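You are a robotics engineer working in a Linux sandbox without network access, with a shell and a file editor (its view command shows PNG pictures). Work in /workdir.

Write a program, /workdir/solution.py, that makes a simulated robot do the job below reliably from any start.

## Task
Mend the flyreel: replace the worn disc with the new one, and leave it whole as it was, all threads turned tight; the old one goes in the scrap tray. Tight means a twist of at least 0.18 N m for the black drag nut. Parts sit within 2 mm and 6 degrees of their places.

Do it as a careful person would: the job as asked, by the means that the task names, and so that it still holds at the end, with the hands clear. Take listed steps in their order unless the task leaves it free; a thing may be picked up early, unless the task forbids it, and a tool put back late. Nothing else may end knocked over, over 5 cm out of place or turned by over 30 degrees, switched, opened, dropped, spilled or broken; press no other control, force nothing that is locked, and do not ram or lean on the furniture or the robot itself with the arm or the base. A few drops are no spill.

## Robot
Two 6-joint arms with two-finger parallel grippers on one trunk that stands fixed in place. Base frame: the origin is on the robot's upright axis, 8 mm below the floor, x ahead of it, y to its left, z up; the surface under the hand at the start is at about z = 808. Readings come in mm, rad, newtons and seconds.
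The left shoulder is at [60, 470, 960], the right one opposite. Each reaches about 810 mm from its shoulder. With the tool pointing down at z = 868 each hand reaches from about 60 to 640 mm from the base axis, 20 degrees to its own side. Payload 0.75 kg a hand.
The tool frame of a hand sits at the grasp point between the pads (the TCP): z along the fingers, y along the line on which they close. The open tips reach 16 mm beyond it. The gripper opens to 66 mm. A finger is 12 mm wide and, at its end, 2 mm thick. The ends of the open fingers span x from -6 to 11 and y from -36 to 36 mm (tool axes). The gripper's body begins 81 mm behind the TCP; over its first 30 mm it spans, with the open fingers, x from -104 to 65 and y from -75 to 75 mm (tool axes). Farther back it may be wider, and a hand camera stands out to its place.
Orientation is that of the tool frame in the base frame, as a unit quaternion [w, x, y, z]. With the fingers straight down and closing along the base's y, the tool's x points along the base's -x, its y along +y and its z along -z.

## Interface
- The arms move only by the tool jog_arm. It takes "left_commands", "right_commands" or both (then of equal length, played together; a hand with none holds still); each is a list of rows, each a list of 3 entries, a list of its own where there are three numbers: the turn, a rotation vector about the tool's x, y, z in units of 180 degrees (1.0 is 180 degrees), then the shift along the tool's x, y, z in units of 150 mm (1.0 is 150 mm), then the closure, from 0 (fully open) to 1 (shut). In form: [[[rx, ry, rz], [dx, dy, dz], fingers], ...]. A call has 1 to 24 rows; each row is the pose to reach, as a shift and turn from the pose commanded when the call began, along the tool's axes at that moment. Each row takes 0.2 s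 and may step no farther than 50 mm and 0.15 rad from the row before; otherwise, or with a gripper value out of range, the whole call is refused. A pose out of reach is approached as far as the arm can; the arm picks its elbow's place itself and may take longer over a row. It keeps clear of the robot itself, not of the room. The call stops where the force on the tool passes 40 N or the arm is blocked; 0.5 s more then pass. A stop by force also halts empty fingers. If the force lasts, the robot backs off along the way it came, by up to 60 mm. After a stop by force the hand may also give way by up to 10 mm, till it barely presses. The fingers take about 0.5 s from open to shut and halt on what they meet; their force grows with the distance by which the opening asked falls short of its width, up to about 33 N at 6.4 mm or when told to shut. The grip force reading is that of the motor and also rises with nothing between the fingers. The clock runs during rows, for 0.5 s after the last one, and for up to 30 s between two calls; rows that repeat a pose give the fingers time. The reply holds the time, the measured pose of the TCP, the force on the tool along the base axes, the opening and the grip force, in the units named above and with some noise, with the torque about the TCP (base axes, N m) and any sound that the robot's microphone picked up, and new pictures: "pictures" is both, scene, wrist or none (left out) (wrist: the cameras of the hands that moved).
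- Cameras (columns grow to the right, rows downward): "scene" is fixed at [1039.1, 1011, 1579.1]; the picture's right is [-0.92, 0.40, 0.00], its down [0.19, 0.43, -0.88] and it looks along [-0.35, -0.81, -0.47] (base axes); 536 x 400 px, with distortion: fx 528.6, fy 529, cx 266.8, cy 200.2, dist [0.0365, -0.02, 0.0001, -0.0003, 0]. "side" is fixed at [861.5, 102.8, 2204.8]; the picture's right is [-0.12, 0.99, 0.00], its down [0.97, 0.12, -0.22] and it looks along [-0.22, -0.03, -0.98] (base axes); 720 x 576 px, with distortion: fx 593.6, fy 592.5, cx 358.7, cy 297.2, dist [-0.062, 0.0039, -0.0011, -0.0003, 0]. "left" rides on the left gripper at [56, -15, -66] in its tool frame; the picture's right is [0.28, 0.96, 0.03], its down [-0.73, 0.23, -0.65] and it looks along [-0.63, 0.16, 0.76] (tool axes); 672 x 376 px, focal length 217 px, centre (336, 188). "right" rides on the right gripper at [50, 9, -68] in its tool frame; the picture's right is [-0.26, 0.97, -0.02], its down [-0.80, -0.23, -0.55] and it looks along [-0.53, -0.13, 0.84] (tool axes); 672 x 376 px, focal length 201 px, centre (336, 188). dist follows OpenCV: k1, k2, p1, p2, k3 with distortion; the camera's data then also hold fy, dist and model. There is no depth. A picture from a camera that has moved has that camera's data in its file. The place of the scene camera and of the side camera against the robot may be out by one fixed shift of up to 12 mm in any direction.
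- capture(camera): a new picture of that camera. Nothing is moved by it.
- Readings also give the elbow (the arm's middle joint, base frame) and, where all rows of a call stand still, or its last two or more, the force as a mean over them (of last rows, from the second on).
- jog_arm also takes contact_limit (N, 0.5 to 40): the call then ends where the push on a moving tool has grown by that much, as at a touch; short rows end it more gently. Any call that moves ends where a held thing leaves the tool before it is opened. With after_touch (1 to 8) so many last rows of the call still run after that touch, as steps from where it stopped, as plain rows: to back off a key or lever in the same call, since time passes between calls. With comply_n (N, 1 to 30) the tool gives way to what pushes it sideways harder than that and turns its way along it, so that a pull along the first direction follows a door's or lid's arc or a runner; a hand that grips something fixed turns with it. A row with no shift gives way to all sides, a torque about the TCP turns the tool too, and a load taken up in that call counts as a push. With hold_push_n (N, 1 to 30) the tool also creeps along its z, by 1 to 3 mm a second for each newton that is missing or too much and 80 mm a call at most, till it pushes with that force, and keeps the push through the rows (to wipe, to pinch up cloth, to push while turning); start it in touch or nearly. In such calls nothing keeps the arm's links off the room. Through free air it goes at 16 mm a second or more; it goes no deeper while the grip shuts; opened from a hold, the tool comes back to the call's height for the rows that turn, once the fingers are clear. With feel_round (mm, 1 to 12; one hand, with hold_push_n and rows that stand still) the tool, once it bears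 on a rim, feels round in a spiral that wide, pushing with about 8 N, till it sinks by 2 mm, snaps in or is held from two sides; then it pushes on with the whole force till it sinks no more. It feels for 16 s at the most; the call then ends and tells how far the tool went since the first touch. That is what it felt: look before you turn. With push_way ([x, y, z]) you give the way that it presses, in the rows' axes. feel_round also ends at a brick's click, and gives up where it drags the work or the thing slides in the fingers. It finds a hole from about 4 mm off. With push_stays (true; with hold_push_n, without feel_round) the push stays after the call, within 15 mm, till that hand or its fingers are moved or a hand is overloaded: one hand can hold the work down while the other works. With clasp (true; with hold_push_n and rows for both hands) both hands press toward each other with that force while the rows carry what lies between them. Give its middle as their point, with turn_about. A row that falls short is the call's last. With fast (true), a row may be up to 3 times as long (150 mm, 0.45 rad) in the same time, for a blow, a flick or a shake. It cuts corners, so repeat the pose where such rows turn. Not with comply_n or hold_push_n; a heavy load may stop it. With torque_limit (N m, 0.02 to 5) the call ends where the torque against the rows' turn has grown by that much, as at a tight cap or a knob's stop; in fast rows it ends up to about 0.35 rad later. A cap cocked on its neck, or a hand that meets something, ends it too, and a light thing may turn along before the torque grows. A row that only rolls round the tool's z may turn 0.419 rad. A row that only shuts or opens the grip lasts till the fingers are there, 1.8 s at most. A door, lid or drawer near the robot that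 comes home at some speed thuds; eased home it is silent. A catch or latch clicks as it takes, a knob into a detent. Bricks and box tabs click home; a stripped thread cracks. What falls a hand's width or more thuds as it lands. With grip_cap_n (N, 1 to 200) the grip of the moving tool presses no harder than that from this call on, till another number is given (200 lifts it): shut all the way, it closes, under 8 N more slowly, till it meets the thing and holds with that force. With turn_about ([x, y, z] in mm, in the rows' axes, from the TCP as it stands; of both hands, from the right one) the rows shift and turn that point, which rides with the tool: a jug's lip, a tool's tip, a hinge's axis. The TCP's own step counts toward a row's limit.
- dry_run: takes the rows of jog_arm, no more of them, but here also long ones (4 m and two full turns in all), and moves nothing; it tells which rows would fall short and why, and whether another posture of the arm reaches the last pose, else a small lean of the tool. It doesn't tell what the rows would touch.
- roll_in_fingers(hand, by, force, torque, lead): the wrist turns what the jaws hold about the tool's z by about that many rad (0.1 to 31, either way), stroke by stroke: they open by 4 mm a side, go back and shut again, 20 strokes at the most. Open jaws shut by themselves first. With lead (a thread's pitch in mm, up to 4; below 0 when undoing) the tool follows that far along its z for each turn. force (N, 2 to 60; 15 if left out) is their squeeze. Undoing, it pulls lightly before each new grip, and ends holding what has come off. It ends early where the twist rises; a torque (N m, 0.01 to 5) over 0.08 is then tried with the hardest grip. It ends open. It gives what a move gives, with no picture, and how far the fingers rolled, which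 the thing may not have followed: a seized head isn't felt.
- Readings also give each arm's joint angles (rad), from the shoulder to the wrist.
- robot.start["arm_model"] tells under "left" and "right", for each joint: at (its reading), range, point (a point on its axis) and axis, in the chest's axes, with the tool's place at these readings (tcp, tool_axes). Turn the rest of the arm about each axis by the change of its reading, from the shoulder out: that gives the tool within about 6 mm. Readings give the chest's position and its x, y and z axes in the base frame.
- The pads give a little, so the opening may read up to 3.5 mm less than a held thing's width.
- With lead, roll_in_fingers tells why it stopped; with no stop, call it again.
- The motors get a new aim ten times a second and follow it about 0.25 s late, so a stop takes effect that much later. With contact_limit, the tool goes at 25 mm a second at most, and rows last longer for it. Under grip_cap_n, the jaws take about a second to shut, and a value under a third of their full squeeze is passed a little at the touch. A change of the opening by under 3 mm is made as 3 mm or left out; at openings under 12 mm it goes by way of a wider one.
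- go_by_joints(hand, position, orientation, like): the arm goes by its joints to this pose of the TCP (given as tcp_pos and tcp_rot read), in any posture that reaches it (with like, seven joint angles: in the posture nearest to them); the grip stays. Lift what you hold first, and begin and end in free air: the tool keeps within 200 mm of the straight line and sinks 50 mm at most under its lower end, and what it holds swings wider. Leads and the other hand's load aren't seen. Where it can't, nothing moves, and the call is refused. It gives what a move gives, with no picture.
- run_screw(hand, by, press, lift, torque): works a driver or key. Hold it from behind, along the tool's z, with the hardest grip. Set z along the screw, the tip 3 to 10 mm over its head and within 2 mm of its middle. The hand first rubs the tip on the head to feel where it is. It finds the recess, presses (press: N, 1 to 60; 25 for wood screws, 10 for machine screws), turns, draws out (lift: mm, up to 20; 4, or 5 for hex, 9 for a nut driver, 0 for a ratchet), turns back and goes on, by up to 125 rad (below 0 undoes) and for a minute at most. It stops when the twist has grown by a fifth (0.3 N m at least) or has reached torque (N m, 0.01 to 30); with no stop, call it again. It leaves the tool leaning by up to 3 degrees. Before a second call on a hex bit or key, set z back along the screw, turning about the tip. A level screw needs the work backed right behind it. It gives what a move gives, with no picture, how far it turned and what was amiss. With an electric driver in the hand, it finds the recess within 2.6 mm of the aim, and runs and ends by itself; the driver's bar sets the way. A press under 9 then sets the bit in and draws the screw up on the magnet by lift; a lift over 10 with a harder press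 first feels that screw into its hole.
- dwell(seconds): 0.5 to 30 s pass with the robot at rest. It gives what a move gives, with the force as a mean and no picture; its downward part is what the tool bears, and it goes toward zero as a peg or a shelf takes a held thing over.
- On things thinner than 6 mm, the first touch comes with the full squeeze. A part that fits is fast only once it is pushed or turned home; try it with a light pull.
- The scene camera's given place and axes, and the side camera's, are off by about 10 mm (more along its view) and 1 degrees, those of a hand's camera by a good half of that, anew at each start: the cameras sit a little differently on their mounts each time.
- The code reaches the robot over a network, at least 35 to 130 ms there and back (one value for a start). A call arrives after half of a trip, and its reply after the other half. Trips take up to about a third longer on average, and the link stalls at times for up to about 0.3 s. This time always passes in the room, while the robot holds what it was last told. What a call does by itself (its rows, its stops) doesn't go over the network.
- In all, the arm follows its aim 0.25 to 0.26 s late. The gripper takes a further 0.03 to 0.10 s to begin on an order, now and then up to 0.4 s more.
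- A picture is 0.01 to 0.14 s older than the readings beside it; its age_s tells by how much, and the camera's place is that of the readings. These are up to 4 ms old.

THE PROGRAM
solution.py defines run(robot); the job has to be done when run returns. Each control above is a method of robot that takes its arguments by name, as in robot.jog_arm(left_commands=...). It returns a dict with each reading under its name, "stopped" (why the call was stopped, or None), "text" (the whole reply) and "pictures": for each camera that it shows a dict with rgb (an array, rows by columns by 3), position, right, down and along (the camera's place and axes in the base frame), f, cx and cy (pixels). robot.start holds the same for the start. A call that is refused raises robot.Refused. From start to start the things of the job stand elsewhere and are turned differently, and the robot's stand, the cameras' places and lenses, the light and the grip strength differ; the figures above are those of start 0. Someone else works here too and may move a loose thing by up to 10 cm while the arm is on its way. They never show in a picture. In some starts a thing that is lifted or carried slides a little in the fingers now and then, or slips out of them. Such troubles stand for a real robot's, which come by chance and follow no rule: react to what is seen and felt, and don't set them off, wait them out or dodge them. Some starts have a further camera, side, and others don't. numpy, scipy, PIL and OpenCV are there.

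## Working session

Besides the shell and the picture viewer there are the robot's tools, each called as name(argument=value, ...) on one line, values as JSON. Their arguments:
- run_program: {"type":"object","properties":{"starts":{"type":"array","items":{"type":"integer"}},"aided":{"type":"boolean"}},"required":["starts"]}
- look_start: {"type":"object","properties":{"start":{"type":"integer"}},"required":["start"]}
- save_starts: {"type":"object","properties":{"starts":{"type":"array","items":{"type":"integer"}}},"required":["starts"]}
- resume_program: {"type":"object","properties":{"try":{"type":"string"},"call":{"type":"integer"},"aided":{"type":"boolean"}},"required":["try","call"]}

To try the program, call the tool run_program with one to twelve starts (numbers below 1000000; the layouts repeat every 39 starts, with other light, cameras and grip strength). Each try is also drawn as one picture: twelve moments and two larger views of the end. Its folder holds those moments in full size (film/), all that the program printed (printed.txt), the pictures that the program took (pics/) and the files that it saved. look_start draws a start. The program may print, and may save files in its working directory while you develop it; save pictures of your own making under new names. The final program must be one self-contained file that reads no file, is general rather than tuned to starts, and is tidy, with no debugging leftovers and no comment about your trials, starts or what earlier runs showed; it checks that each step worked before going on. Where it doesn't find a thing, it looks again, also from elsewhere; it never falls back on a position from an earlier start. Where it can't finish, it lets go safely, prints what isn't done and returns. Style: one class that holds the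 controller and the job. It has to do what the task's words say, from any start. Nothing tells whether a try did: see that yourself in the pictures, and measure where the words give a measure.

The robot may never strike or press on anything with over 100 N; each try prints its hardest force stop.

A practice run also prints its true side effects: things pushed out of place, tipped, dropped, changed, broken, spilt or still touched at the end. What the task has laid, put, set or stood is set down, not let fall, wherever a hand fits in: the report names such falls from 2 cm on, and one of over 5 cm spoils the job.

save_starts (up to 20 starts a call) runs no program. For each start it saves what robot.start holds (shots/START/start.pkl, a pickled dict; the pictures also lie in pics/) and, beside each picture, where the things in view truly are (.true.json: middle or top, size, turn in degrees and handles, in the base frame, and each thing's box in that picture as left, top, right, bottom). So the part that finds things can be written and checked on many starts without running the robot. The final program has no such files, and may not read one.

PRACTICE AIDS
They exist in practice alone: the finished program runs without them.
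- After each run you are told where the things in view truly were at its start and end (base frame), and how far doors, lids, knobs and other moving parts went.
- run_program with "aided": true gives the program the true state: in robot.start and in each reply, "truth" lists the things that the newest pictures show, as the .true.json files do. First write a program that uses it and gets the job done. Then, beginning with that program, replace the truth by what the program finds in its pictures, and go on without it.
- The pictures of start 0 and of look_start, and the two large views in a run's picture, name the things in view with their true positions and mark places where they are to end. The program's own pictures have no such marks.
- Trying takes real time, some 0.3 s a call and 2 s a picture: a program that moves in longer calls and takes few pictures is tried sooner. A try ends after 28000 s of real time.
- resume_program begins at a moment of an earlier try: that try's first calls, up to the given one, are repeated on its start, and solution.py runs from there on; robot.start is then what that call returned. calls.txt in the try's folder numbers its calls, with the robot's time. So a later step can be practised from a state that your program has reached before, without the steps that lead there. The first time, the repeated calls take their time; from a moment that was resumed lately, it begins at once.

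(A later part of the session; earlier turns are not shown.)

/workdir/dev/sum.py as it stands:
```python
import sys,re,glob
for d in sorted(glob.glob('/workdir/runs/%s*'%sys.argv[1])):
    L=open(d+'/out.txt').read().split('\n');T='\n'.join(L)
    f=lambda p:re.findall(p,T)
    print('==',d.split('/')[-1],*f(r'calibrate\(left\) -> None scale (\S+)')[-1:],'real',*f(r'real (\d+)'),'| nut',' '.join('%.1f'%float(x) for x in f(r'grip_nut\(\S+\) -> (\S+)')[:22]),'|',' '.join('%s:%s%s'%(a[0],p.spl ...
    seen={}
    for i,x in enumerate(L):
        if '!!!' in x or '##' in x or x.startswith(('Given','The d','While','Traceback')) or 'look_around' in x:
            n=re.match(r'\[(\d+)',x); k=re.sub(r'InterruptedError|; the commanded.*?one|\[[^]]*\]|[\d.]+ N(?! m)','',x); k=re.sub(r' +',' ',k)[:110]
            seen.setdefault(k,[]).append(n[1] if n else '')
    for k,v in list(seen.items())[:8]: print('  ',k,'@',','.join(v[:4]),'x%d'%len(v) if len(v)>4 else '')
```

run_program(starts=[4017,4018,4019,4020,4021,4022,4023,4024,4025,4026,4027,4041])

```text
start 4017: the program ran to its end; ended at 546 s after 480 calls; force stops 0; side effects: none; picture: runs/039_start4017/film.png
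truly, at the start (base frame, mm): new disc middle [408.0, -153.0, 817.0], turned -52.0 degrees; gold fly spool middle [427.0, 38.0, 846.0], turned -2.0 degrees; black drag nut middle [427.0, 38.0, 872.0], turned -47.0 degrees; scrap tray top [395.0, 160.0, 812.0], turned -93.0 degrees; scrap tray middle [395.0, 160.0, 820.0], turned -93.0 degrees; fly reel frame middle [434.0, 38.0, 843.0], turned 178.0 degrees; pliers middle [576.0, 136.0, 816.0], turned -95.0 degrees; sponge middle [611.0, -90.0, 825.0]; reel clicker button middle [693.0, -19.0, 1028.0], slid to -0.0 (shut 0.0, open 12.0); marker pen middle [552.0, -389.0, 818.0], turned -88.0 degrees
truly, at the end (base frame, mm): new disc middle [426.0, 38.0, 826.0], turned -43.0 degrees; gold fly spool middle [426.0, 38.0, 846.0], turned -1.0 degrees; black drag nut middle [425.0, 38.0, 871.0], turned 137.0 degrees; worn disc middle [393.0, 161.0, 821.0], turned -176.0 degrees; scrap tray top [395.0, 160.0, 812.0], turned -93.0 degrees; scrap tray middle [395.0, 160.0, 820.0], turned -93.0 degrees; power switch middle [590.0, -508.0, 899.0], turned to -0.0 degrees (shut 0.0, open 48.0); marker pen middle [552.0, -389.0, 818.0], turned -88.0 degrees; take-up switch middle [587.0, -568.0, 899.0], turned to -0.0 degrees (shut 0.0, open 48.0)
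truly, parts that move: reel clicker button slides from 0 (shut) to 12 (open) mm: -0 at the start, -0 to -0 on the way, -0 at the end; power switch turns from 0 (shut) to 48 (open) degrees: -0 at the start, -0 to -0 on the way, -0 at the end; take-up switch turns from 0 (shut) to 48 (open) degrees: -0 at the start, -0 to -0 on the way, -0 at the end; star reel clamp turns from 0 (shut) to 90 (open) degrees: 0 at the start, 0 to 0 on the way, 0 at the end; reel spool turns from 0 (shut) to 360 (open) degrees: 0 at the start, 0 to 0 on the way, 0 at the end; wing reel clamp turns from 0 (shut) to 90 (open) degrees: 0 at the start, 0 to 0 on the way, 0 at the end; drive motor slides from 0 (shut) to 30 (open) mm: 0 at the start, 0 to 0 on the way, 0 at the end; driver trigger slides from 0 (shut) to 7 (open) mm: -0 at the start, -0 to -0 on the way, -0 at the end
The drag nut is tight: 0.28 N m.
The reel is mended.

start 4018: the program ran to its end; ended at 589 s after 511 calls; force stops 0; side effects: none; picture: runs/039_start4018/film.png
truly, at the start (base frame, mm): new disc middle [355.0, -112.0, 810.0], turned -166.0 degrees; gold fly spool middle [417.0, 81.0, 839.0], turned 3.0 degrees; black drag nut middle [417.0, 81.0, 863.0], turned -177.0 degrees; scrap tray top [415.0, 206.0, 806.0], turned -93.0 degrees; fly reel frame middle [424.0, 81.0, 836.0], turned -177.0 degrees; scrap tray middle [415.0, 206.0, 814.0], turned -93.0 degrees; sponge middle [613.0, -20.0, 821.0]; pliers middle [573.0, 181.0, 810.0], turned -80.0 degrees; reel clicker button middle [687.0, 49.0, 1022.0], slid to -0.0 (shut 0.0, open 12.0); marker pen middle [542.0, -340.0, 811.0], turned -91.0 degrees
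truly, at the end (base frame, mm): new disc middle [417.0, 80.0, 820.0], turned -155.0 degrees; gold fly spool middle [417.0, 80.0, 839.0], turned 5.0 degrees; black drag nut middle [417.0, 80.0, 863.0], turned -88.0 degrees; worn disc middle [412.0, 208.0, 814.0], turned -158.0 degrees; scrap tray top [415.0, 206.0, 806.0], turned -93.0 degrees; scrap tray middle [415.0, 206.0, 814.0], turned -93.0 degrees; marker pen middle [542.0, -340.0, 811.0], turned -91.0 degrees
truly, parts that move: reel clicker button slides from 0 (shut) to 12 (open) mm: -0 at the start, -0 to -0 on the way, -0 at the end; power switch turns from 0 (shut) to 48 (open) degrees: -0 at the start, -0 to -0 on the way, -0 at the end; reel spool turns from 0 (shut) to 360 (open) degrees: 0 at the start, 0 to 0 on the way, 0 at the end; star reel clamp turns from 0 (shut) to 90 (open) degrees: 0 at the start, 0 to 0 on the way, 0 at the end; wing reel clamp turns from 0 (shut) to 90 (open) degrees: 0 at the start, 0 to 0 on the way, 0 at the end; drive motor slides from 0 (shut) to 30 (open) mm: 0 at the start, 0 to 0 on the way, 0 at the end
The drag nut is tight: 0.27 N m.
The reel is mended.

start 4019: the program ran to its end; ended at 560 s after 496 calls; force stops 0; side effects: none; picture: runs/039_start4019/film.png
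truly, at the start (base frame, mm): new disc middle [497.0, -141.0, 804.0], turned 103.0 degrees; gold fly spool middle [476.0, 91.0, 834.0], turned 2.0 degrees; black drag nut middle [476.0, 91.0, 861.0], turned -28.0 degrees; scrap tray top [432.0, 230.0, 799.0], turned -75.0 degrees; scrap tray middle [432.0, 230.0, 807.0], turned -75.0 degrees; fly reel frame middle [483.0, 91.0, 831.0], turned -178.0 degrees; pliers middle [622.0, 211.0, 803.0], turned -93.0 degrees
truly, at the end (base frame, mm): new disc middle [476.0, 91.0, 814.0], turned 138.0 degrees; gold fly spool middle [476.0, 91.0, 834.0], turned 1.0 degrees; black drag nut middle [475.0, 91.0, 859.0], turned 61.0 degrees; worn disc middle [430.0, 230.0, 808.0], turned -170.0 degrees; scrap tray top [432.0, 230.0, 799.0], turned -75.0 degrees; scrap tray middle [432.0, 230.0, 807.0], turned -75.0 degrees
truly, parts that move: reel clicker button slides from 0 (shut) to 12 (open) mm: -0 at the start, -0 to -0 on the way, -0 at the end; reel spool turns from 0 (shut) to 360 (open) degrees: 0 at the start, 0 to 0 on the way, 0 at the end; star reel clamp turns from 0 (shut) to 90 (open) degrees: 0 at the start, 0 to 0 on the way, 0 at the end; wing reel clamp turns from 0 (shut) to 90 (open) degrees: 0 at the start, 0 to 0 on the way, 0 at the end; drag preset knob turns from 0 (shut) to 240 (open) degrees: 120 at the start, 120 to 120 on the way, 120 at the end; power switch turns from 0 (shut) to 48 (open) degrees: -0 at the start, -0 to -0 on the way, -0 at the end; driver trigger slides from 0 (shut) to 7 (open) mm: -0 at the start, -0 to -0 on the way, -0 at the end; drive motor slides from 0 (shut) to 30 (open) mm: 0 at the start, 0 to 0 on the way, 0 at the end
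The drag nut is tight: 0.26 N m.
The reel is mended.

start 4020: the program ran to its end; ended at 546 s after 435 calls; force stops 0; side effects: none; picture: runs/039_start4020/film.png
truly, at the start (base frame, mm): new disc middle [393.0, -224.0, 801.0], turned -91.0 degrees; gold fly spool middle [399.0, -71.0, 832.0], turned -2.0 degrees; black drag nut middle [399.0, -71.0, 859.0], turned 82.0 degrees; scrap tray top [416.0, 88.0, 797.0], turned -96.0 degrees; scrap tray middle [416.0, 88.0, 804.0], turned -96.0 degrees; fly reel frame middle [407.0, -71.0, 828.0], turned 178.0 degrees; pliers middle [584.0, 33.0, 801.0], turned -84.0 degrees; reel clicker button middle [667.0, -126.0, 1012.0], slid to -0.0 (shut 0.0, open 12.0); sponge middle [573.0, -201.0, 809.0]; marker pen middle [480.0, -470.0, 802.0], turned -75.0 degrees
truly, at the end (base frame, mm): new disc middle [400.0, -70.0, 811.0], turned -80.0 degrees; gold fly spool middle [400.0, -70.0, 832.0], turned -2.0 degrees; black drag nut middle [400.0, -70.0, 858.0], turned -34.0 degrees; worn disc middle [416.0, 89.0, 805.0], turned -170.0 degrees; scrap tray top [416.0, 88.0, 797.0], turned -96.0 degrees; marker pen middle [480.0, -470.0, 802.0], turned -75.0 degrees; power switch middle [568.0, -616.0, 883.0], turned to -0.0 degrees (shut 0.0, open 48.0)
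truly, parts that move: reel clicker button slides from 0 (shut) to 12 (open) mm: -0 at the start, -0 to -0 on the way, -0 at the end; star reel clamp turns from 0 (shut) to 90 (open) degrees: 0 at the start, 0 to 0 on the way, 0 at the end; reel spool turns from 0 (shut) to 360 (open) degrees: 0 at the start, 0 to 0 on the way, 0 at the end; wing reel clamp turns from 0 (shut) to 90 (open) degrees: 0 at the start, 0 to 0 on the way, 0 at the end; drive motor slides from 0 (shut) to 30 (open) mm: 0 at the start, 0 to 0 on the way, 0 at the end; power switch turns from 0 (shut) to 48 (open) degrees: -0 at the start, -0 to -0 on the way, -0 at the end
The drag nut is tight: 0.26 N m.
The reel is mended.

start 4021: the program ran to its end; ended at 579 s after 474 calls; force stops 0; side effects: none; picture: runs/039_start4021/film.png
truly, at the start (base frame, mm): new disc middle [442.0, -160.0, 813.0], turned 136.0 degrees; gold fly spool middle [389.0, -11.0, 843.0], turned 1.0 degrees; black drag nut middle [389.0, -11.0, 871.0], turned -96.0 degrees; scrap tray top [352.0, 136.0, 808.0], turned -100.0 degrees; scrap tray middle [352.0, 136.0, 816.0], turned -100.0 degrees; fly reel frame middle [396.0, -11.0, 840.0], turned -179.0 degrees; pliers middle [542.0, 103.0, 813.0], turned -101.0 degrees; reel clicker button middle [658.0, -56.0, 1024.0], slid to -0.0 (shut 0.0, open 12.0); sponge middle [568.0, -152.0, 821.0]; marker pen middle [490.0, -408.0, 814.0], turned -66.0 degrees; star reel clamp middle [746.0, 35.0, 912.0], turned to 0.0 degrees (shut 0.0, open 90.0)
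truly, at the end (base frame, mm): new disc middle [389.0, -12.0, 823.0], turned 150.0 degrees; gold fly spool middle [389.0, -12.0, 843.0], turned -1.0 degrees; black drag nut middle [389.0, -12.0, 868.0], turned 145.0 degrees; worn disc middle [351.0, 139.0, 817.0], turned -172.0 degrees; scrap tray top [352.0, 136.0, 808.0], turned -100.0 degrees; marker pen middle [490.0, -408.0, 814.0], turned -66.0 degrees; scrap tray middle [352.0, 136.0, 816.0], turned -100.0 degrees; power switch middle [577.0, -549.0, 895.0], turned to -0.0 degrees (shut 0.0, open 48.0); take-up switch middle [578.0, -609.0, 895.0], turned to -0.0 degrees (shut 0.0, open 48.0)
truly, parts that move: reel clicker button slides from 0 (shut) to 12 (open) mm: -0 at the start, -0 to -0 on the way, -0 at the end; star reel clamp turns from 0 (shut) to 90 (open) degrees: 0 at the start, 0 to 0 on the way, 0 at the end; power switch turns from 0 (shut) to 48 (open) degrees: -0 at the start, -0 to -0 on the way, -0 at the end; take-up switch turns from 0 (shut) to 48 (open) degrees: -0 at the start, -0 to -0 on the way, -0 at the end; reel spool turns from 0 (shut) to 360 (open) degrees: 0 at the start, 0 to 0 on the way, 0 at the end; wing reel clamp turns from 0 (shut) to 90 (open) degrees: 0 at the start, 0 to 0 on the way, 0 at the end; drive motor slides from 0 (shut) to 30 (open) mm: 0 at the start, 0 to 0 on the way, 0 at the end
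The drag nut is tight: 0.29 N m.
The reel is mended.

start 4022: the program ran to its end; ended at 593 s after 537 calls; force stops 0; side effects: none; picture: runs/039_start4022/film.png
truly, at the start (base frame, mm): new disc middle [338.0, -295.0, 800.0], turned -115.0 degrees; gold fly spool middle [404.0, -47.0, 830.0], turned 4.0 degrees; black drag nut middle [404.0, -47.0, 857.0], turned 72.0 degrees; scrap tray top [390.0, 108.0, 796.0], turned -84.0 degrees; scrap tray middle [390.0, 108.0, 803.0], turned -84.0 degrees; fly reel frame middle [411.0, -47.0, 827.0], turned -176.0 degrees; pliers middle [578.0, 57.0, 799.0], turned -68.0 degrees; reel clicker button middle [675.0, -77.0, 1011.0], slid to -0.0 (shut 0.0, open 12.0); sponge middle [598.0, -94.0, 809.0]; star reel clamp middle [758.0, 19.0, 900.0], turned to 0.0 degrees (shut 0.0, open 90.0)
truly, at the end (base frame, mm): new disc middle [406.0, -48.0, 810.0], turned -99.0 degrees; gold fly spool middle [406.0, -48.0, 830.0], turned 0.0 degrees; black drag nut middle [406.0, -48.0, 855.0], turned 151.0 degrees; worn disc middle [389.0, 109.0, 804.0], turned -167.0 degrees; scrap tray top [390.0, 108.0, 796.0], turned -84.0 degrees; marker pen middle [516.0, -452.0, 801.0], turned -68.0 degrees; scrap tray middle [390.0, 108.0, 803.0], turned -84.0 degrees
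truly, parts that move: reel clicker button slides from 0 (shut) to 12 (open) mm: -0 at the start, -0 to -0 on the way, -0 at the end; star reel clamp turns from 0 (shut) to 90 (open) degrees: 0 at the start, 0 to 0 on the way, 0 at the end; reel spool turns from 0 (shut) to 360 (open) degrees: 0 at the start, 0 to 0 on the way, 0 at the end; wing reel clamp turns from 0 (shut) to 90 (open) degrees: 0 at the start, 0 to 0 on the way, 0 at the end; drive motor slides from 0 (shut) to 30 (open) mm: 0 at the start, 0 to 0 on the way, 0 at the end; power switch turns from 0 (shut) to 48 (open) degrees: -0 at the start, -0 to -0 on the way, -0 at the end
The drag nut is tight: 0.27 N m.
Not done: the reel does not stand quite as it was found.
The reel is mended.

start 4023: the program ran to its end; ended at 589 s after 509 calls; force stops 0; side effects: none; picture: runs/039_start4023/film.png
truly, at the start (base frame, mm): new disc middle [405.0, -241.0, 804.0], turned -80.0 degrees; gold fly spool middle [400.0, -94.0, 834.0], turned -1.0 degrees; black drag nut middle [400.0, -94.0, 860.0], turned -62.0 degrees; scrap tray top [442.0, 54.0, 800.0], turned -114.0 degrees; scrap tray middle [442.0, 54.0, 807.0], turned -114.0 degrees; fly reel frame middle [407.0, -94.0, 830.0], turned 179.0 degrees; pliers middle [566.0, -21.0, 803.0], turned -88.0 degrees; reel clicker button middle [668.0, -146.0, 1015.0], slid to -0.0 (shut 0.0, open 12.0); sponge middle [586.0, -223.0, 812.0]; star reel clamp middle [758.0, -57.0, 904.0], turned to 0.0 degrees (shut 0.0, open 90.0)
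truly, at the end (base frame, mm): new disc middle [401.0, -95.0, 814.0], turned -65.0 degrees; gold fly spool middle [401.0, -95.0, 834.0], turned -3.0 degrees; black drag nut middle [401.0, -95.0, 859.0], turned 123.0 degrees; worn disc middle [445.0, 56.0, 808.0], turned -151.0 degrees; scrap tray top [442.0, 54.0, 800.0], turned -114.0 degrees; marker pen middle [534.0, -412.0, 805.0], turned -84.0 degrees; fly reel frame middle [408.0, -95.0, 830.0], turned -180.0 degrees
truly, parts that move: reel clicker button slides from 0 (shut) to 12 (open) mm: -0 at the start, -0 to -0 on the way, -0 at the end; star reel clamp turns from 0 (shut) to 90 (open) degrees: 0 at the start, 0 to 0 on the way, 0 at the end; reel spool turns from 0 (shut) to 360 (open) degrees: 0 at the start, 0 to 0 on the way, 0 at the end; wing reel clamp turns from 0 (shut) to 90 (open) degrees: 0 at the start, 0 to 0 on the way, 0 at the end; drive motor slides from 0 (shut) to 30 (open) mm: 0 at the start, 0 to 0 on the way, 0 at the end
The drag nut is tight: 0.30 N m.
The reel is mended.

start 4024: the program ran to its end; ended at 541 s after 442 calls; force stops 0; side effects: none; picture: runs/039_start4024/film.png
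truly, at the start (base frame, mm): new disc middle [299.0, -143.0, 802.0], turned -64.0 degrees; gold fly spool middle [396.0, 21.0, 833.0], turned -3.0 degrees; black drag nut middle [396.0, 21.0, 859.0], turned 72.0 degrees; scrap tray top [418.0, 183.0, 798.0], turned -95.0 degrees; scrap tray middle [418.0, 183.0, 805.0], turned -95.0 degrees; fly reel frame middle [403.0, 21.0, 829.0], turned 177.0 degrees; pliers middle [583.0, 139.0, 801.0], turned -92.0 degrees; marker pen middle [497.0, -308.0, 803.0], turned -81.0 degrees; reel clicker button middle [662.0, -41.0, 1014.0], slid to -0.0 (shut 0.0, open 12.0); sponge middle [607.0, -101.0, 810.0]; driver battery middle [643.0, -359.0, 825.0], turned -98.0 degrees; wing reel clamp middle [746.0, -130.0, 894.0], turned to 0.0 degrees (shut 0.0, open 90.0)
truly, at the end (base frame, mm): new disc middle [396.0, 22.0, 812.0], turned -63.0 degrees; gold fly spool middle [396.0, 22.0, 833.0], turned -3.0 degrees; black drag nut middle [396.0, 22.0, 858.0], turned 51.0 degrees; worn disc middle [416.0, 184.0, 806.0], turned -167.0 degrees; scrap tray top [418.0, 183.0, 798.0], turned -95.0 degrees; marker pen middle [497.0, -308.0, 803.0], turned -81.0 degrees; power switch middle [550.0, -528.0, 884.0], turned to -0.0 degrees (shut 0.0, open 48.0); scrap tray middle [418.0, 183.0, 805.0], turned -95.0 degrees; take-up switch middle [547.0, -588.0, 884.0], turned to -0.0 degrees (shut 0.0, open 48.0)
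truly, parts that move: reel clicker button slides from 0 (shut) to 12 (open) mm: -0 at the start, -0 to -0 on the way, -0 at the end; wing reel clamp turns from 0 (shut) to 90 (open) degrees: 0 at the start, 0 to 0 on the way, 0 at the end; power switch turns from 0 (shut) to 48 (open) degrees: -0 at the start, -0 to -0 on the way, -0 at the end; take-up switch turns from 0 (shut) to 48 (open) degrees: -0 at the start, -0 to -0 on the way, -0 at the end; star reel clamp turns from 0 (shut) to 90 (open) degrees: 0 at the start, 0 to 0 on the way, 0 at the end; reel spool turns from 0 (shut) to 360 (open) degrees: 0 at the start, 0 to 0 on the way, 0 at the end; drive motor slides from 0 (shut) to 30 (open) mm: 0 at the start, 0 to 0 on the way, 0 at the end
The drag nut is tight: 0.27 N m.
The reel is mended.

start 4025: the program ran to its end; ended at 575 s after 458 calls; force stops 0; side effects: none; picture: runs/039_start4025/film.png
truly, at the start (base frame, mm): new disc middle [390.0, -308.0, 800.0], turned -129.0 degrees; gold fly spool middle [447.0, -121.0, 830.0], turned -6.0 degrees; black drag nut middle [447.0, -121.0, 856.0], turned 174.0 degrees; scrap tray top [458.0, 31.0, 795.0], turned -88.0 degrees; scrap tray middle [458.0, 31.0, 803.0], turned -88.0 degrees; fly reel frame middle [455.0, -122.0, 827.0], turned 174.0 degrees; reel clicker button middle [710.0, -197.0, 1011.0], slid to -0.0 (shut 0.0, open 12.0); pliers middle [601.0, -34.0, 798.0], turned -100.0 degrees; sponge middle [640.0, -247.0, 808.0]
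truly, at the end (base frame, mm): new disc middle [448.0, -120.0, 810.0], turned -116.0 degrees; gold fly spool middle [448.0, -120.0, 830.0], turned -9.0 degrees; black drag nut middle [448.0, -120.0, 856.0], turned -25.0 degrees; worn disc middle [460.0, 31.0, 803.0], turned -177.0 degrees; scrap tray top [458.0, 31.0, 795.0], turned -88.0 degrees; marker pen middle [500.0, -548.0, 800.0], turned -118.0 degrees; fly reel frame middle [455.0, -121.0, 827.0], turned 172.0 degrees
truly, parts that move: reel clicker button slides from 0 (shut) to 12 (open) mm: -0 at the start, -0 to -0 on the way, -0 at the end; reel spool turns from 0 (shut) to 360 (open) degrees: 0 at the start, 0 to 0 on the way, 0 at the end; star reel clamp turns from 0 (shut) to 90 (open) degrees: 0 at the start, 0 to 0 on the way, 0 at the end; wing reel clamp turns from 0 (shut) to 90 (open) degrees: 0 at the start, 0 to 0 on the way, 0 at the end; drive motor slides from 0 (shut) to 30 (open) mm: 0 at the start, 0 to 0 on the way, 0 at the end; power switch turns from 0 (shut) to 48 (open) degrees: -0 at the start, -0 to -0 on the way, -0 at the end; driver trigger slides from 0 (shut) to 7 (open) mm: -0 at the start, -0 to -0 on the way, -0 at the end
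The drag nut is tight: 0.26 N m.
The reel is mended.

start 4026: the program ran to its end; ended at 509 s after 425 calls; force stops 0; side effects: none; picture: runs/039_start4026/film.png
truly, at the start (base frame, mm): new disc middle [426.0, -134.0, 801.0], turned -173.0 degrees; gold fly spool middle [377.0, 38.0, 832.0], turned 3.0 degrees; black drag nut middle [377.0, 38.0, 859.0], turned 177.0 degrees; scrap tray top [384.0, 206.0, 796.0], turned -86.0 degrees; scrap tray middle [384.0, 206.0, 804.0], turned -86.0 degrees; fly reel frame middle [385.0, 38.0, 828.0], turned -177.0 degrees; pliers middle [560.0, 114.0, 800.0], turned -78.0 degrees; reel clicker button middle [648.0, 4.0, 1012.0], slid to -0.0 (shut 0.0, open 12.0); sponge middle [556.0, -93.0, 809.0]; marker pen middle [473.0, -318.0, 801.0], turned -78.0 degrees; star reel clamp middle [732.0, 99.0, 900.0], turned to 0.0 degrees (shut 0.0, open 90.0)
truly, at the end (base frame, mm): new disc middle [377.0, 37.0, 811.0], turned -158.0 degrees; gold fly spool middle [377.0, 37.0, 832.0], turned 3.0 degrees; black drag nut middle [377.0, 37.0, 858.0], turned 85.0 degrees; worn disc middle [382.0, 207.0, 805.0], turned -162.0 degrees; scrap tray top [384.0, 206.0, 796.0], turned -86.0 degrees; scrap tray middle [384.0, 206.0, 804.0], turned -86.0 degrees; marker pen middle [473.0, -318.0, 801.0], turned -78.0 degrees; power switch middle [587.0, -492.0, 883.0], turned to -0.0 degrees (shut 0.0, open 48.0); take-up switch middle [590.0, -552.0, 883.0], turned to -0.0 degrees (shut 0.0, open 48.0)
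truly, parts that move: reel clicker button slides from 0 (shut) to 12 (open) mm: -0 at the start, -0 to -0 on the way, -0 at the end; star reel clamp turns from 0 (shut) to 90 (open) degrees: 0 at the start, 0 to 0 on the way, 0 at the end; power switch turns from 0 (shut) to 48 (open) degrees: -0 at the start, -0 to -0 on the way, -0 at the end; take-up switch turns from 0 (shut) to 48 (open) degrees: -0 at the start, -0 to -0 on the way, -0 at the end; reel spool turns from 0 (shut) to 360 (open) degrees: 0 at the start, 0 to 0 on the way, 0 at the end; wing reel clamp turns from 0 (shut) to 90 (open) degrees: 0 at the start, 0 to 0 on the way, 0 at the end; drive motor slides from 0 (shut) to 30 (open) mm: 0 at the start, 0 to 0 on the way, 0 at the end; driver trigger slides from 0 (shut) to 7 (open) mm: -0 at the start, -0 to -0 on the way, -0 at the end
The drag nut is tight: 0.29 N m.
The reel is mended.

start 4027: the program ran to its end; ended at 549 s after 455 calls; force stops 0; side effects: none; picture: runs/039_start4027/film.png
truly, at the start (base frame, mm): new disc middle [483.0, -197.0, 816.0], turned -100.0 degrees; gold fly spool middle [419.0, 50.0, 846.0], turned 4.0 degrees; black drag nut middle [419.0, 50.0, 873.0], turned -177.0 degrees; scrap tray top [457.0, 203.0, 811.0], turned -95.0 degrees; fly reel frame middle [426.0, 51.0, 843.0], turned -176.0 degrees; scrap tray middle [457.0, 203.0, 819.0], turned -95.0 degrees; sponge middle [612.0, -50.0, 823.0]; pliers middle [585.0, 140.0, 815.0], turned -79.0 degrees; reel clicker button middle [690.0, 19.0, 1027.0], slid to -0.0 (shut 0.0, open 12.0)
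truly, at the end (base frame, mm): new disc middle [418.0, 50.0, 825.0], turned -78.0 degrees; gold fly spool middle [418.0, 50.0, 846.0], turned 6.0 degrees; black drag nut middle [419.0, 50.0, 872.0], turned -41.0 degrees; worn disc middle [456.0, 205.0, 819.0], turned -162.0 degrees; scrap tray top [457.0, 203.0, 811.0], turned -95.0 degrees; scrap tray middle [457.0, 203.0, 819.0], turned -95.0 degrees; marker pen middle [551.0, -356.0, 816.0], turned -103.0 degrees
truly, parts that move: reel clicker button slides from 0 (shut) to 12 (open) mm: -0 at the start, -0 to -0 on the way, -0 at the end; power switch turns from 0 (shut) to 48 (open) degrees: -0 at the start, -0 to -0 on the way, -0 at the end; star reel clamp turns from 0 (shut) to 90 (open) degrees: 0 at the start, 0 to 0 on the way, 0 at the end; reel spool turns from 0 (shut) to 360 (open) degrees: 0 at the start, 0 to 0 on the way, 0 at the end; wing reel clamp turns from 0 (shut) to 90 (open) degrees: 0 at the start, 0 to 0 on the way, 0 at the end; drive motor slides from 0 (shut) to 30 (open) mm: 0 at the start, 0 to 0 on the way, 0 at the end; driver trigger slides from 0 (shut) to 7 (open) mm: -0 at the start, -0 to -0 on the way, -0 at the end; driver chuck turns from 0 (shut) to 360 (open) degrees: -0 at the start, -0 to -0 on the way, -0 at the end
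Trouble: the new disc slipped out of the fingers
The drag nut is tight: 0.27 N m.
The reel is mended.

start 4041: the program ran to its end; ended at 570 s after 479 calls; force stops 0; side effects: none; picture: runs/039_start4041/film.png
truly, at the start (base frame, mm): new disc middle [436.0, -179.0, 809.0], turned 41.0 degrees; gold fly spool middle [429.0, 11.0, 839.0], turned 7.0 degrees; black drag nut middle [429.0, 11.0, 865.0], turned -116.0 degrees; scrap tray top [402.0, 146.0, 805.0], turned -82.0 degrees; fly reel frame middle [436.0, 12.0, 836.0], turned -173.0 degrees; scrap tray middle [402.0, 146.0, 813.0], turned -82.0 degrees; sponge middle [641.0, -78.0, 817.0]; reel clicker button middle [701.0, -3.0, 1020.0], slid to -0.0 (shut 0.0, open 12.0); pliers middle [563.0, 124.0, 809.0], turned -91.0 degrees; marker pen middle [579.0, -405.0, 810.0], turned -85.0 degrees
truly, at the end (base frame, mm): new disc middle [429.0, 11.0, 819.0], turned 56.0 degrees; gold fly spool middle [429.0, 12.0, 839.0], turned 7.0 degrees; black drag nut middle [430.0, 12.0, 864.0], turned -109.0 degrees; worn disc middle [401.0, 148.0, 813.0], turned -164.0 degrees; scrap tray top [402.0, 146.0, 805.0], turned -82.0 degrees; scrap tray middle [402.0, 146.0, 813.0], turned -82.0 degrees; marker pen middle [579.0, -405.0, 810.0], turned -85.0 degrees
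truly, parts that move: reel clicker button slides from 0 (shut) to 12 (open) mm: -0 at the start, -0 to -0 on the way, -0 at the end; star reel clamp turns from 0 (shut) to 90 (open) degrees: 0 at the start, 0 to 0 on the way, 0 at the end; reel spool turns from 0 (shut) to 360 (open) degrees: 0 at the start, 0 to 0 on the way, 0 at the end; wing reel clamp turns from 0 (shut) to 90 (open) degrees: 0 at the start, 0 to 0 on the way, 0 at the end; power switch turns from 0 (shut) to 48 (open) degrees: -0 at the start, -0 to -0 on the way, -0 at the end; driver trigger slides from 0 (shut) to 7 (open) mm: -0 at the start, -0 to -0 on the way, -0 at the end
The drag nut is tight: 0.30 N m.
The reel is mended.
```

```bash
cd /workdir; cp solution.py dev/final_039.py
```

```text
(no output)
```

```bash
cd /workdir && cmp solution.py dev/final_039.py && echo same && wc solution.py && python dev/sum.py 039 | head -80; ls runs/039 | head -30
```

```text
same
 1244  7443 62102 solution.pyTraceback (most recent call last):
  File "/workdir/dev/sum.py", line 3, in <module>
    L=open(d+'/out.txt').read().split('\n');T='\n'.join(L)
      ~~~~^^^^^^^^^^^^^^
FileNotFoundError: [Errno 2] No such file or directory: '/workdir/runs/039_start4017/out.txt'
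ls: cannot access 'runs/039': No such file or directory
```

```bash
cd /workdir && grep -n "def \|^class " solution.py
```

```text
38:def rot(vector):
42:def frame(position=(0, 0, 0), axes=np.eye(3)):
48:def apply(pose, points):
52:def step(motion):
57:def twist(pose):
62:def gap(start, end):
67:def raised(pose, height):
71:def bearing(vector):
75:def wrap(angle):
79:def upright(pose):
83:def tilt(pose):
87:def square_axes(axes):
91:def forward(arm, joints):
103:def inverse(arm, goal, joints, frozen=(), lever=200.0):
118:def posture(arm, point, lean=0.0, roll=0.0):
123:def stretch(arm, pose):
128:def least_lean(arm, points, reach=REACH):
138:def circle(radius, z, count, x=0.0, y=0.0):
145:def segment(start, end, count):
151:def shape(curves, solids=(), scale=1.0, knurled=False):
161:def spool_shape(scale):
170:def disc_shape(scale, cork=4.5):
175:def worn_shape(scale):
179:def nut_shape(scale):
183:def housing_shape(scale):
187:def finger_shape():
198:def edge_grain(lab):
206:def make_view(picture):
215:def pixels(view, points):
219:def sample(image, places):
224:def mask_fingers(view, mount, width):
235:def facing(pose, form):
250:def project(view, pose, edges):
258:def doubled(tangents):
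263:def grid(across, height):
270:def search(view, pose, form, shifts, turns=((0, 0, 0),)):
283:def refine(view, pose, form, doubt, expected=None):
317:def top_view(view, height):
325:def steepest(layers, otherwise):
331:def round_things(view, height, radii, count):
344:def rough_cells(views, height):
357:def redness(lab):
361:def match_tray(views, height, last=None):
386:def weights(information, floor):
391:class ReelMender:
394:    def __init__(self, robot):
413:    def make_arm(self, name, side):
423:    def set_scale(self, scale):
439:    def read(self, reply):
452:    def jog(self, arm, motions, **options):
466:    def steer(self, arm, aims, touch=False):
482:    def follow(self, arm, path, touch=False, lead=1.0):
490:    def move(self, arm, goal, pace=25.0, touch=False):
509:    def spin(arm):
513:    def settle(self, arm, goal, across=0.9, along=2.0):
515:        def near(pose, share):
531:    def lower(self, arm, goal, push=1):
539:    def rise(self, arm, height):
546:    def travel(self, arm, goal):
566:    def roll(self, arm, angle, pace=0.35, push=0.0, **options):
570:    def wrist(self, arm):
573:    def grip(self, arm, width):
580:    def park(self, arm):
585:    def call_in(self, arm):
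592:    def look(self, arm):
599:    def survey(self, arm, out=130):
612:    def fit(view, form, pose, across, height, lean, turns=((0, 0, 0),)):
621:    def find_knob(self, view, pose):
630:    def scan(self, views, part, *heights):
647:    def surveys(self):
654:    def hunt(self, part):
663:    def hunt_tray(self):
671:    def calibrate(self, arm):
701:    def adjust(self):
706:        def misfit(guess):
725:    def measure(self, view, part, across=9):
735:    def hover(self, arm, point):
743:    def look_around(self, arm, place):
752:    def locate(self, arm, part):
766:    def sight_reel(self, view):
774:    def gauge_nut(self, view):
788:    def on_spindle(self, part):
791:    def in_tray(self, places, margin):
794:    def resting(self, part, pose):
800:    def place_of(self, part):
812:    def lean_for(self, arm, part, places, spare=0):
817:    def carriers(self, part, target):
828:    def free_spot(self, part, arms):
865:    def grasp(self, arm, part, lean):
880:    def shut_on(self, arm, part, goal):
899:    def check_hold(self, arm):
914:    def holding_at(arm, place):
924:    def release(self, arm):
929:    def set_down(self, arm, place):
938:    def lay_in_tray(self, arm):
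940:        def past_disc(views):
959:    def draw_off(self, arm):
968:    def slide_down(self, arm, mouth):
977:    def thread_on(self, arm):
995:    def carry(self, part, target):
1023:    def bring(self, part, target):
1032:    def set_straight(self):
1057:    def nut_height(self, view):
1064:    def nudge(self, angle, push=0.0):
1069:    def is_caught(self):
1075:    def reach_nut(self):
1085:    def grip_nut(self, roll):
1098:    def loosen(self):
1107:    def comes_off(self, level):
1122:    def unscrew(self):
1137:    def pull_tight(self):
1146:    def tighten(self):
1167:    def get_bearings(self):
1186:    def fasten(self):
1190:    def empty_hand(self):
1206:    def persist(self, action, *arguments):
1219:    def run(self):
1243:def run(robot):
```

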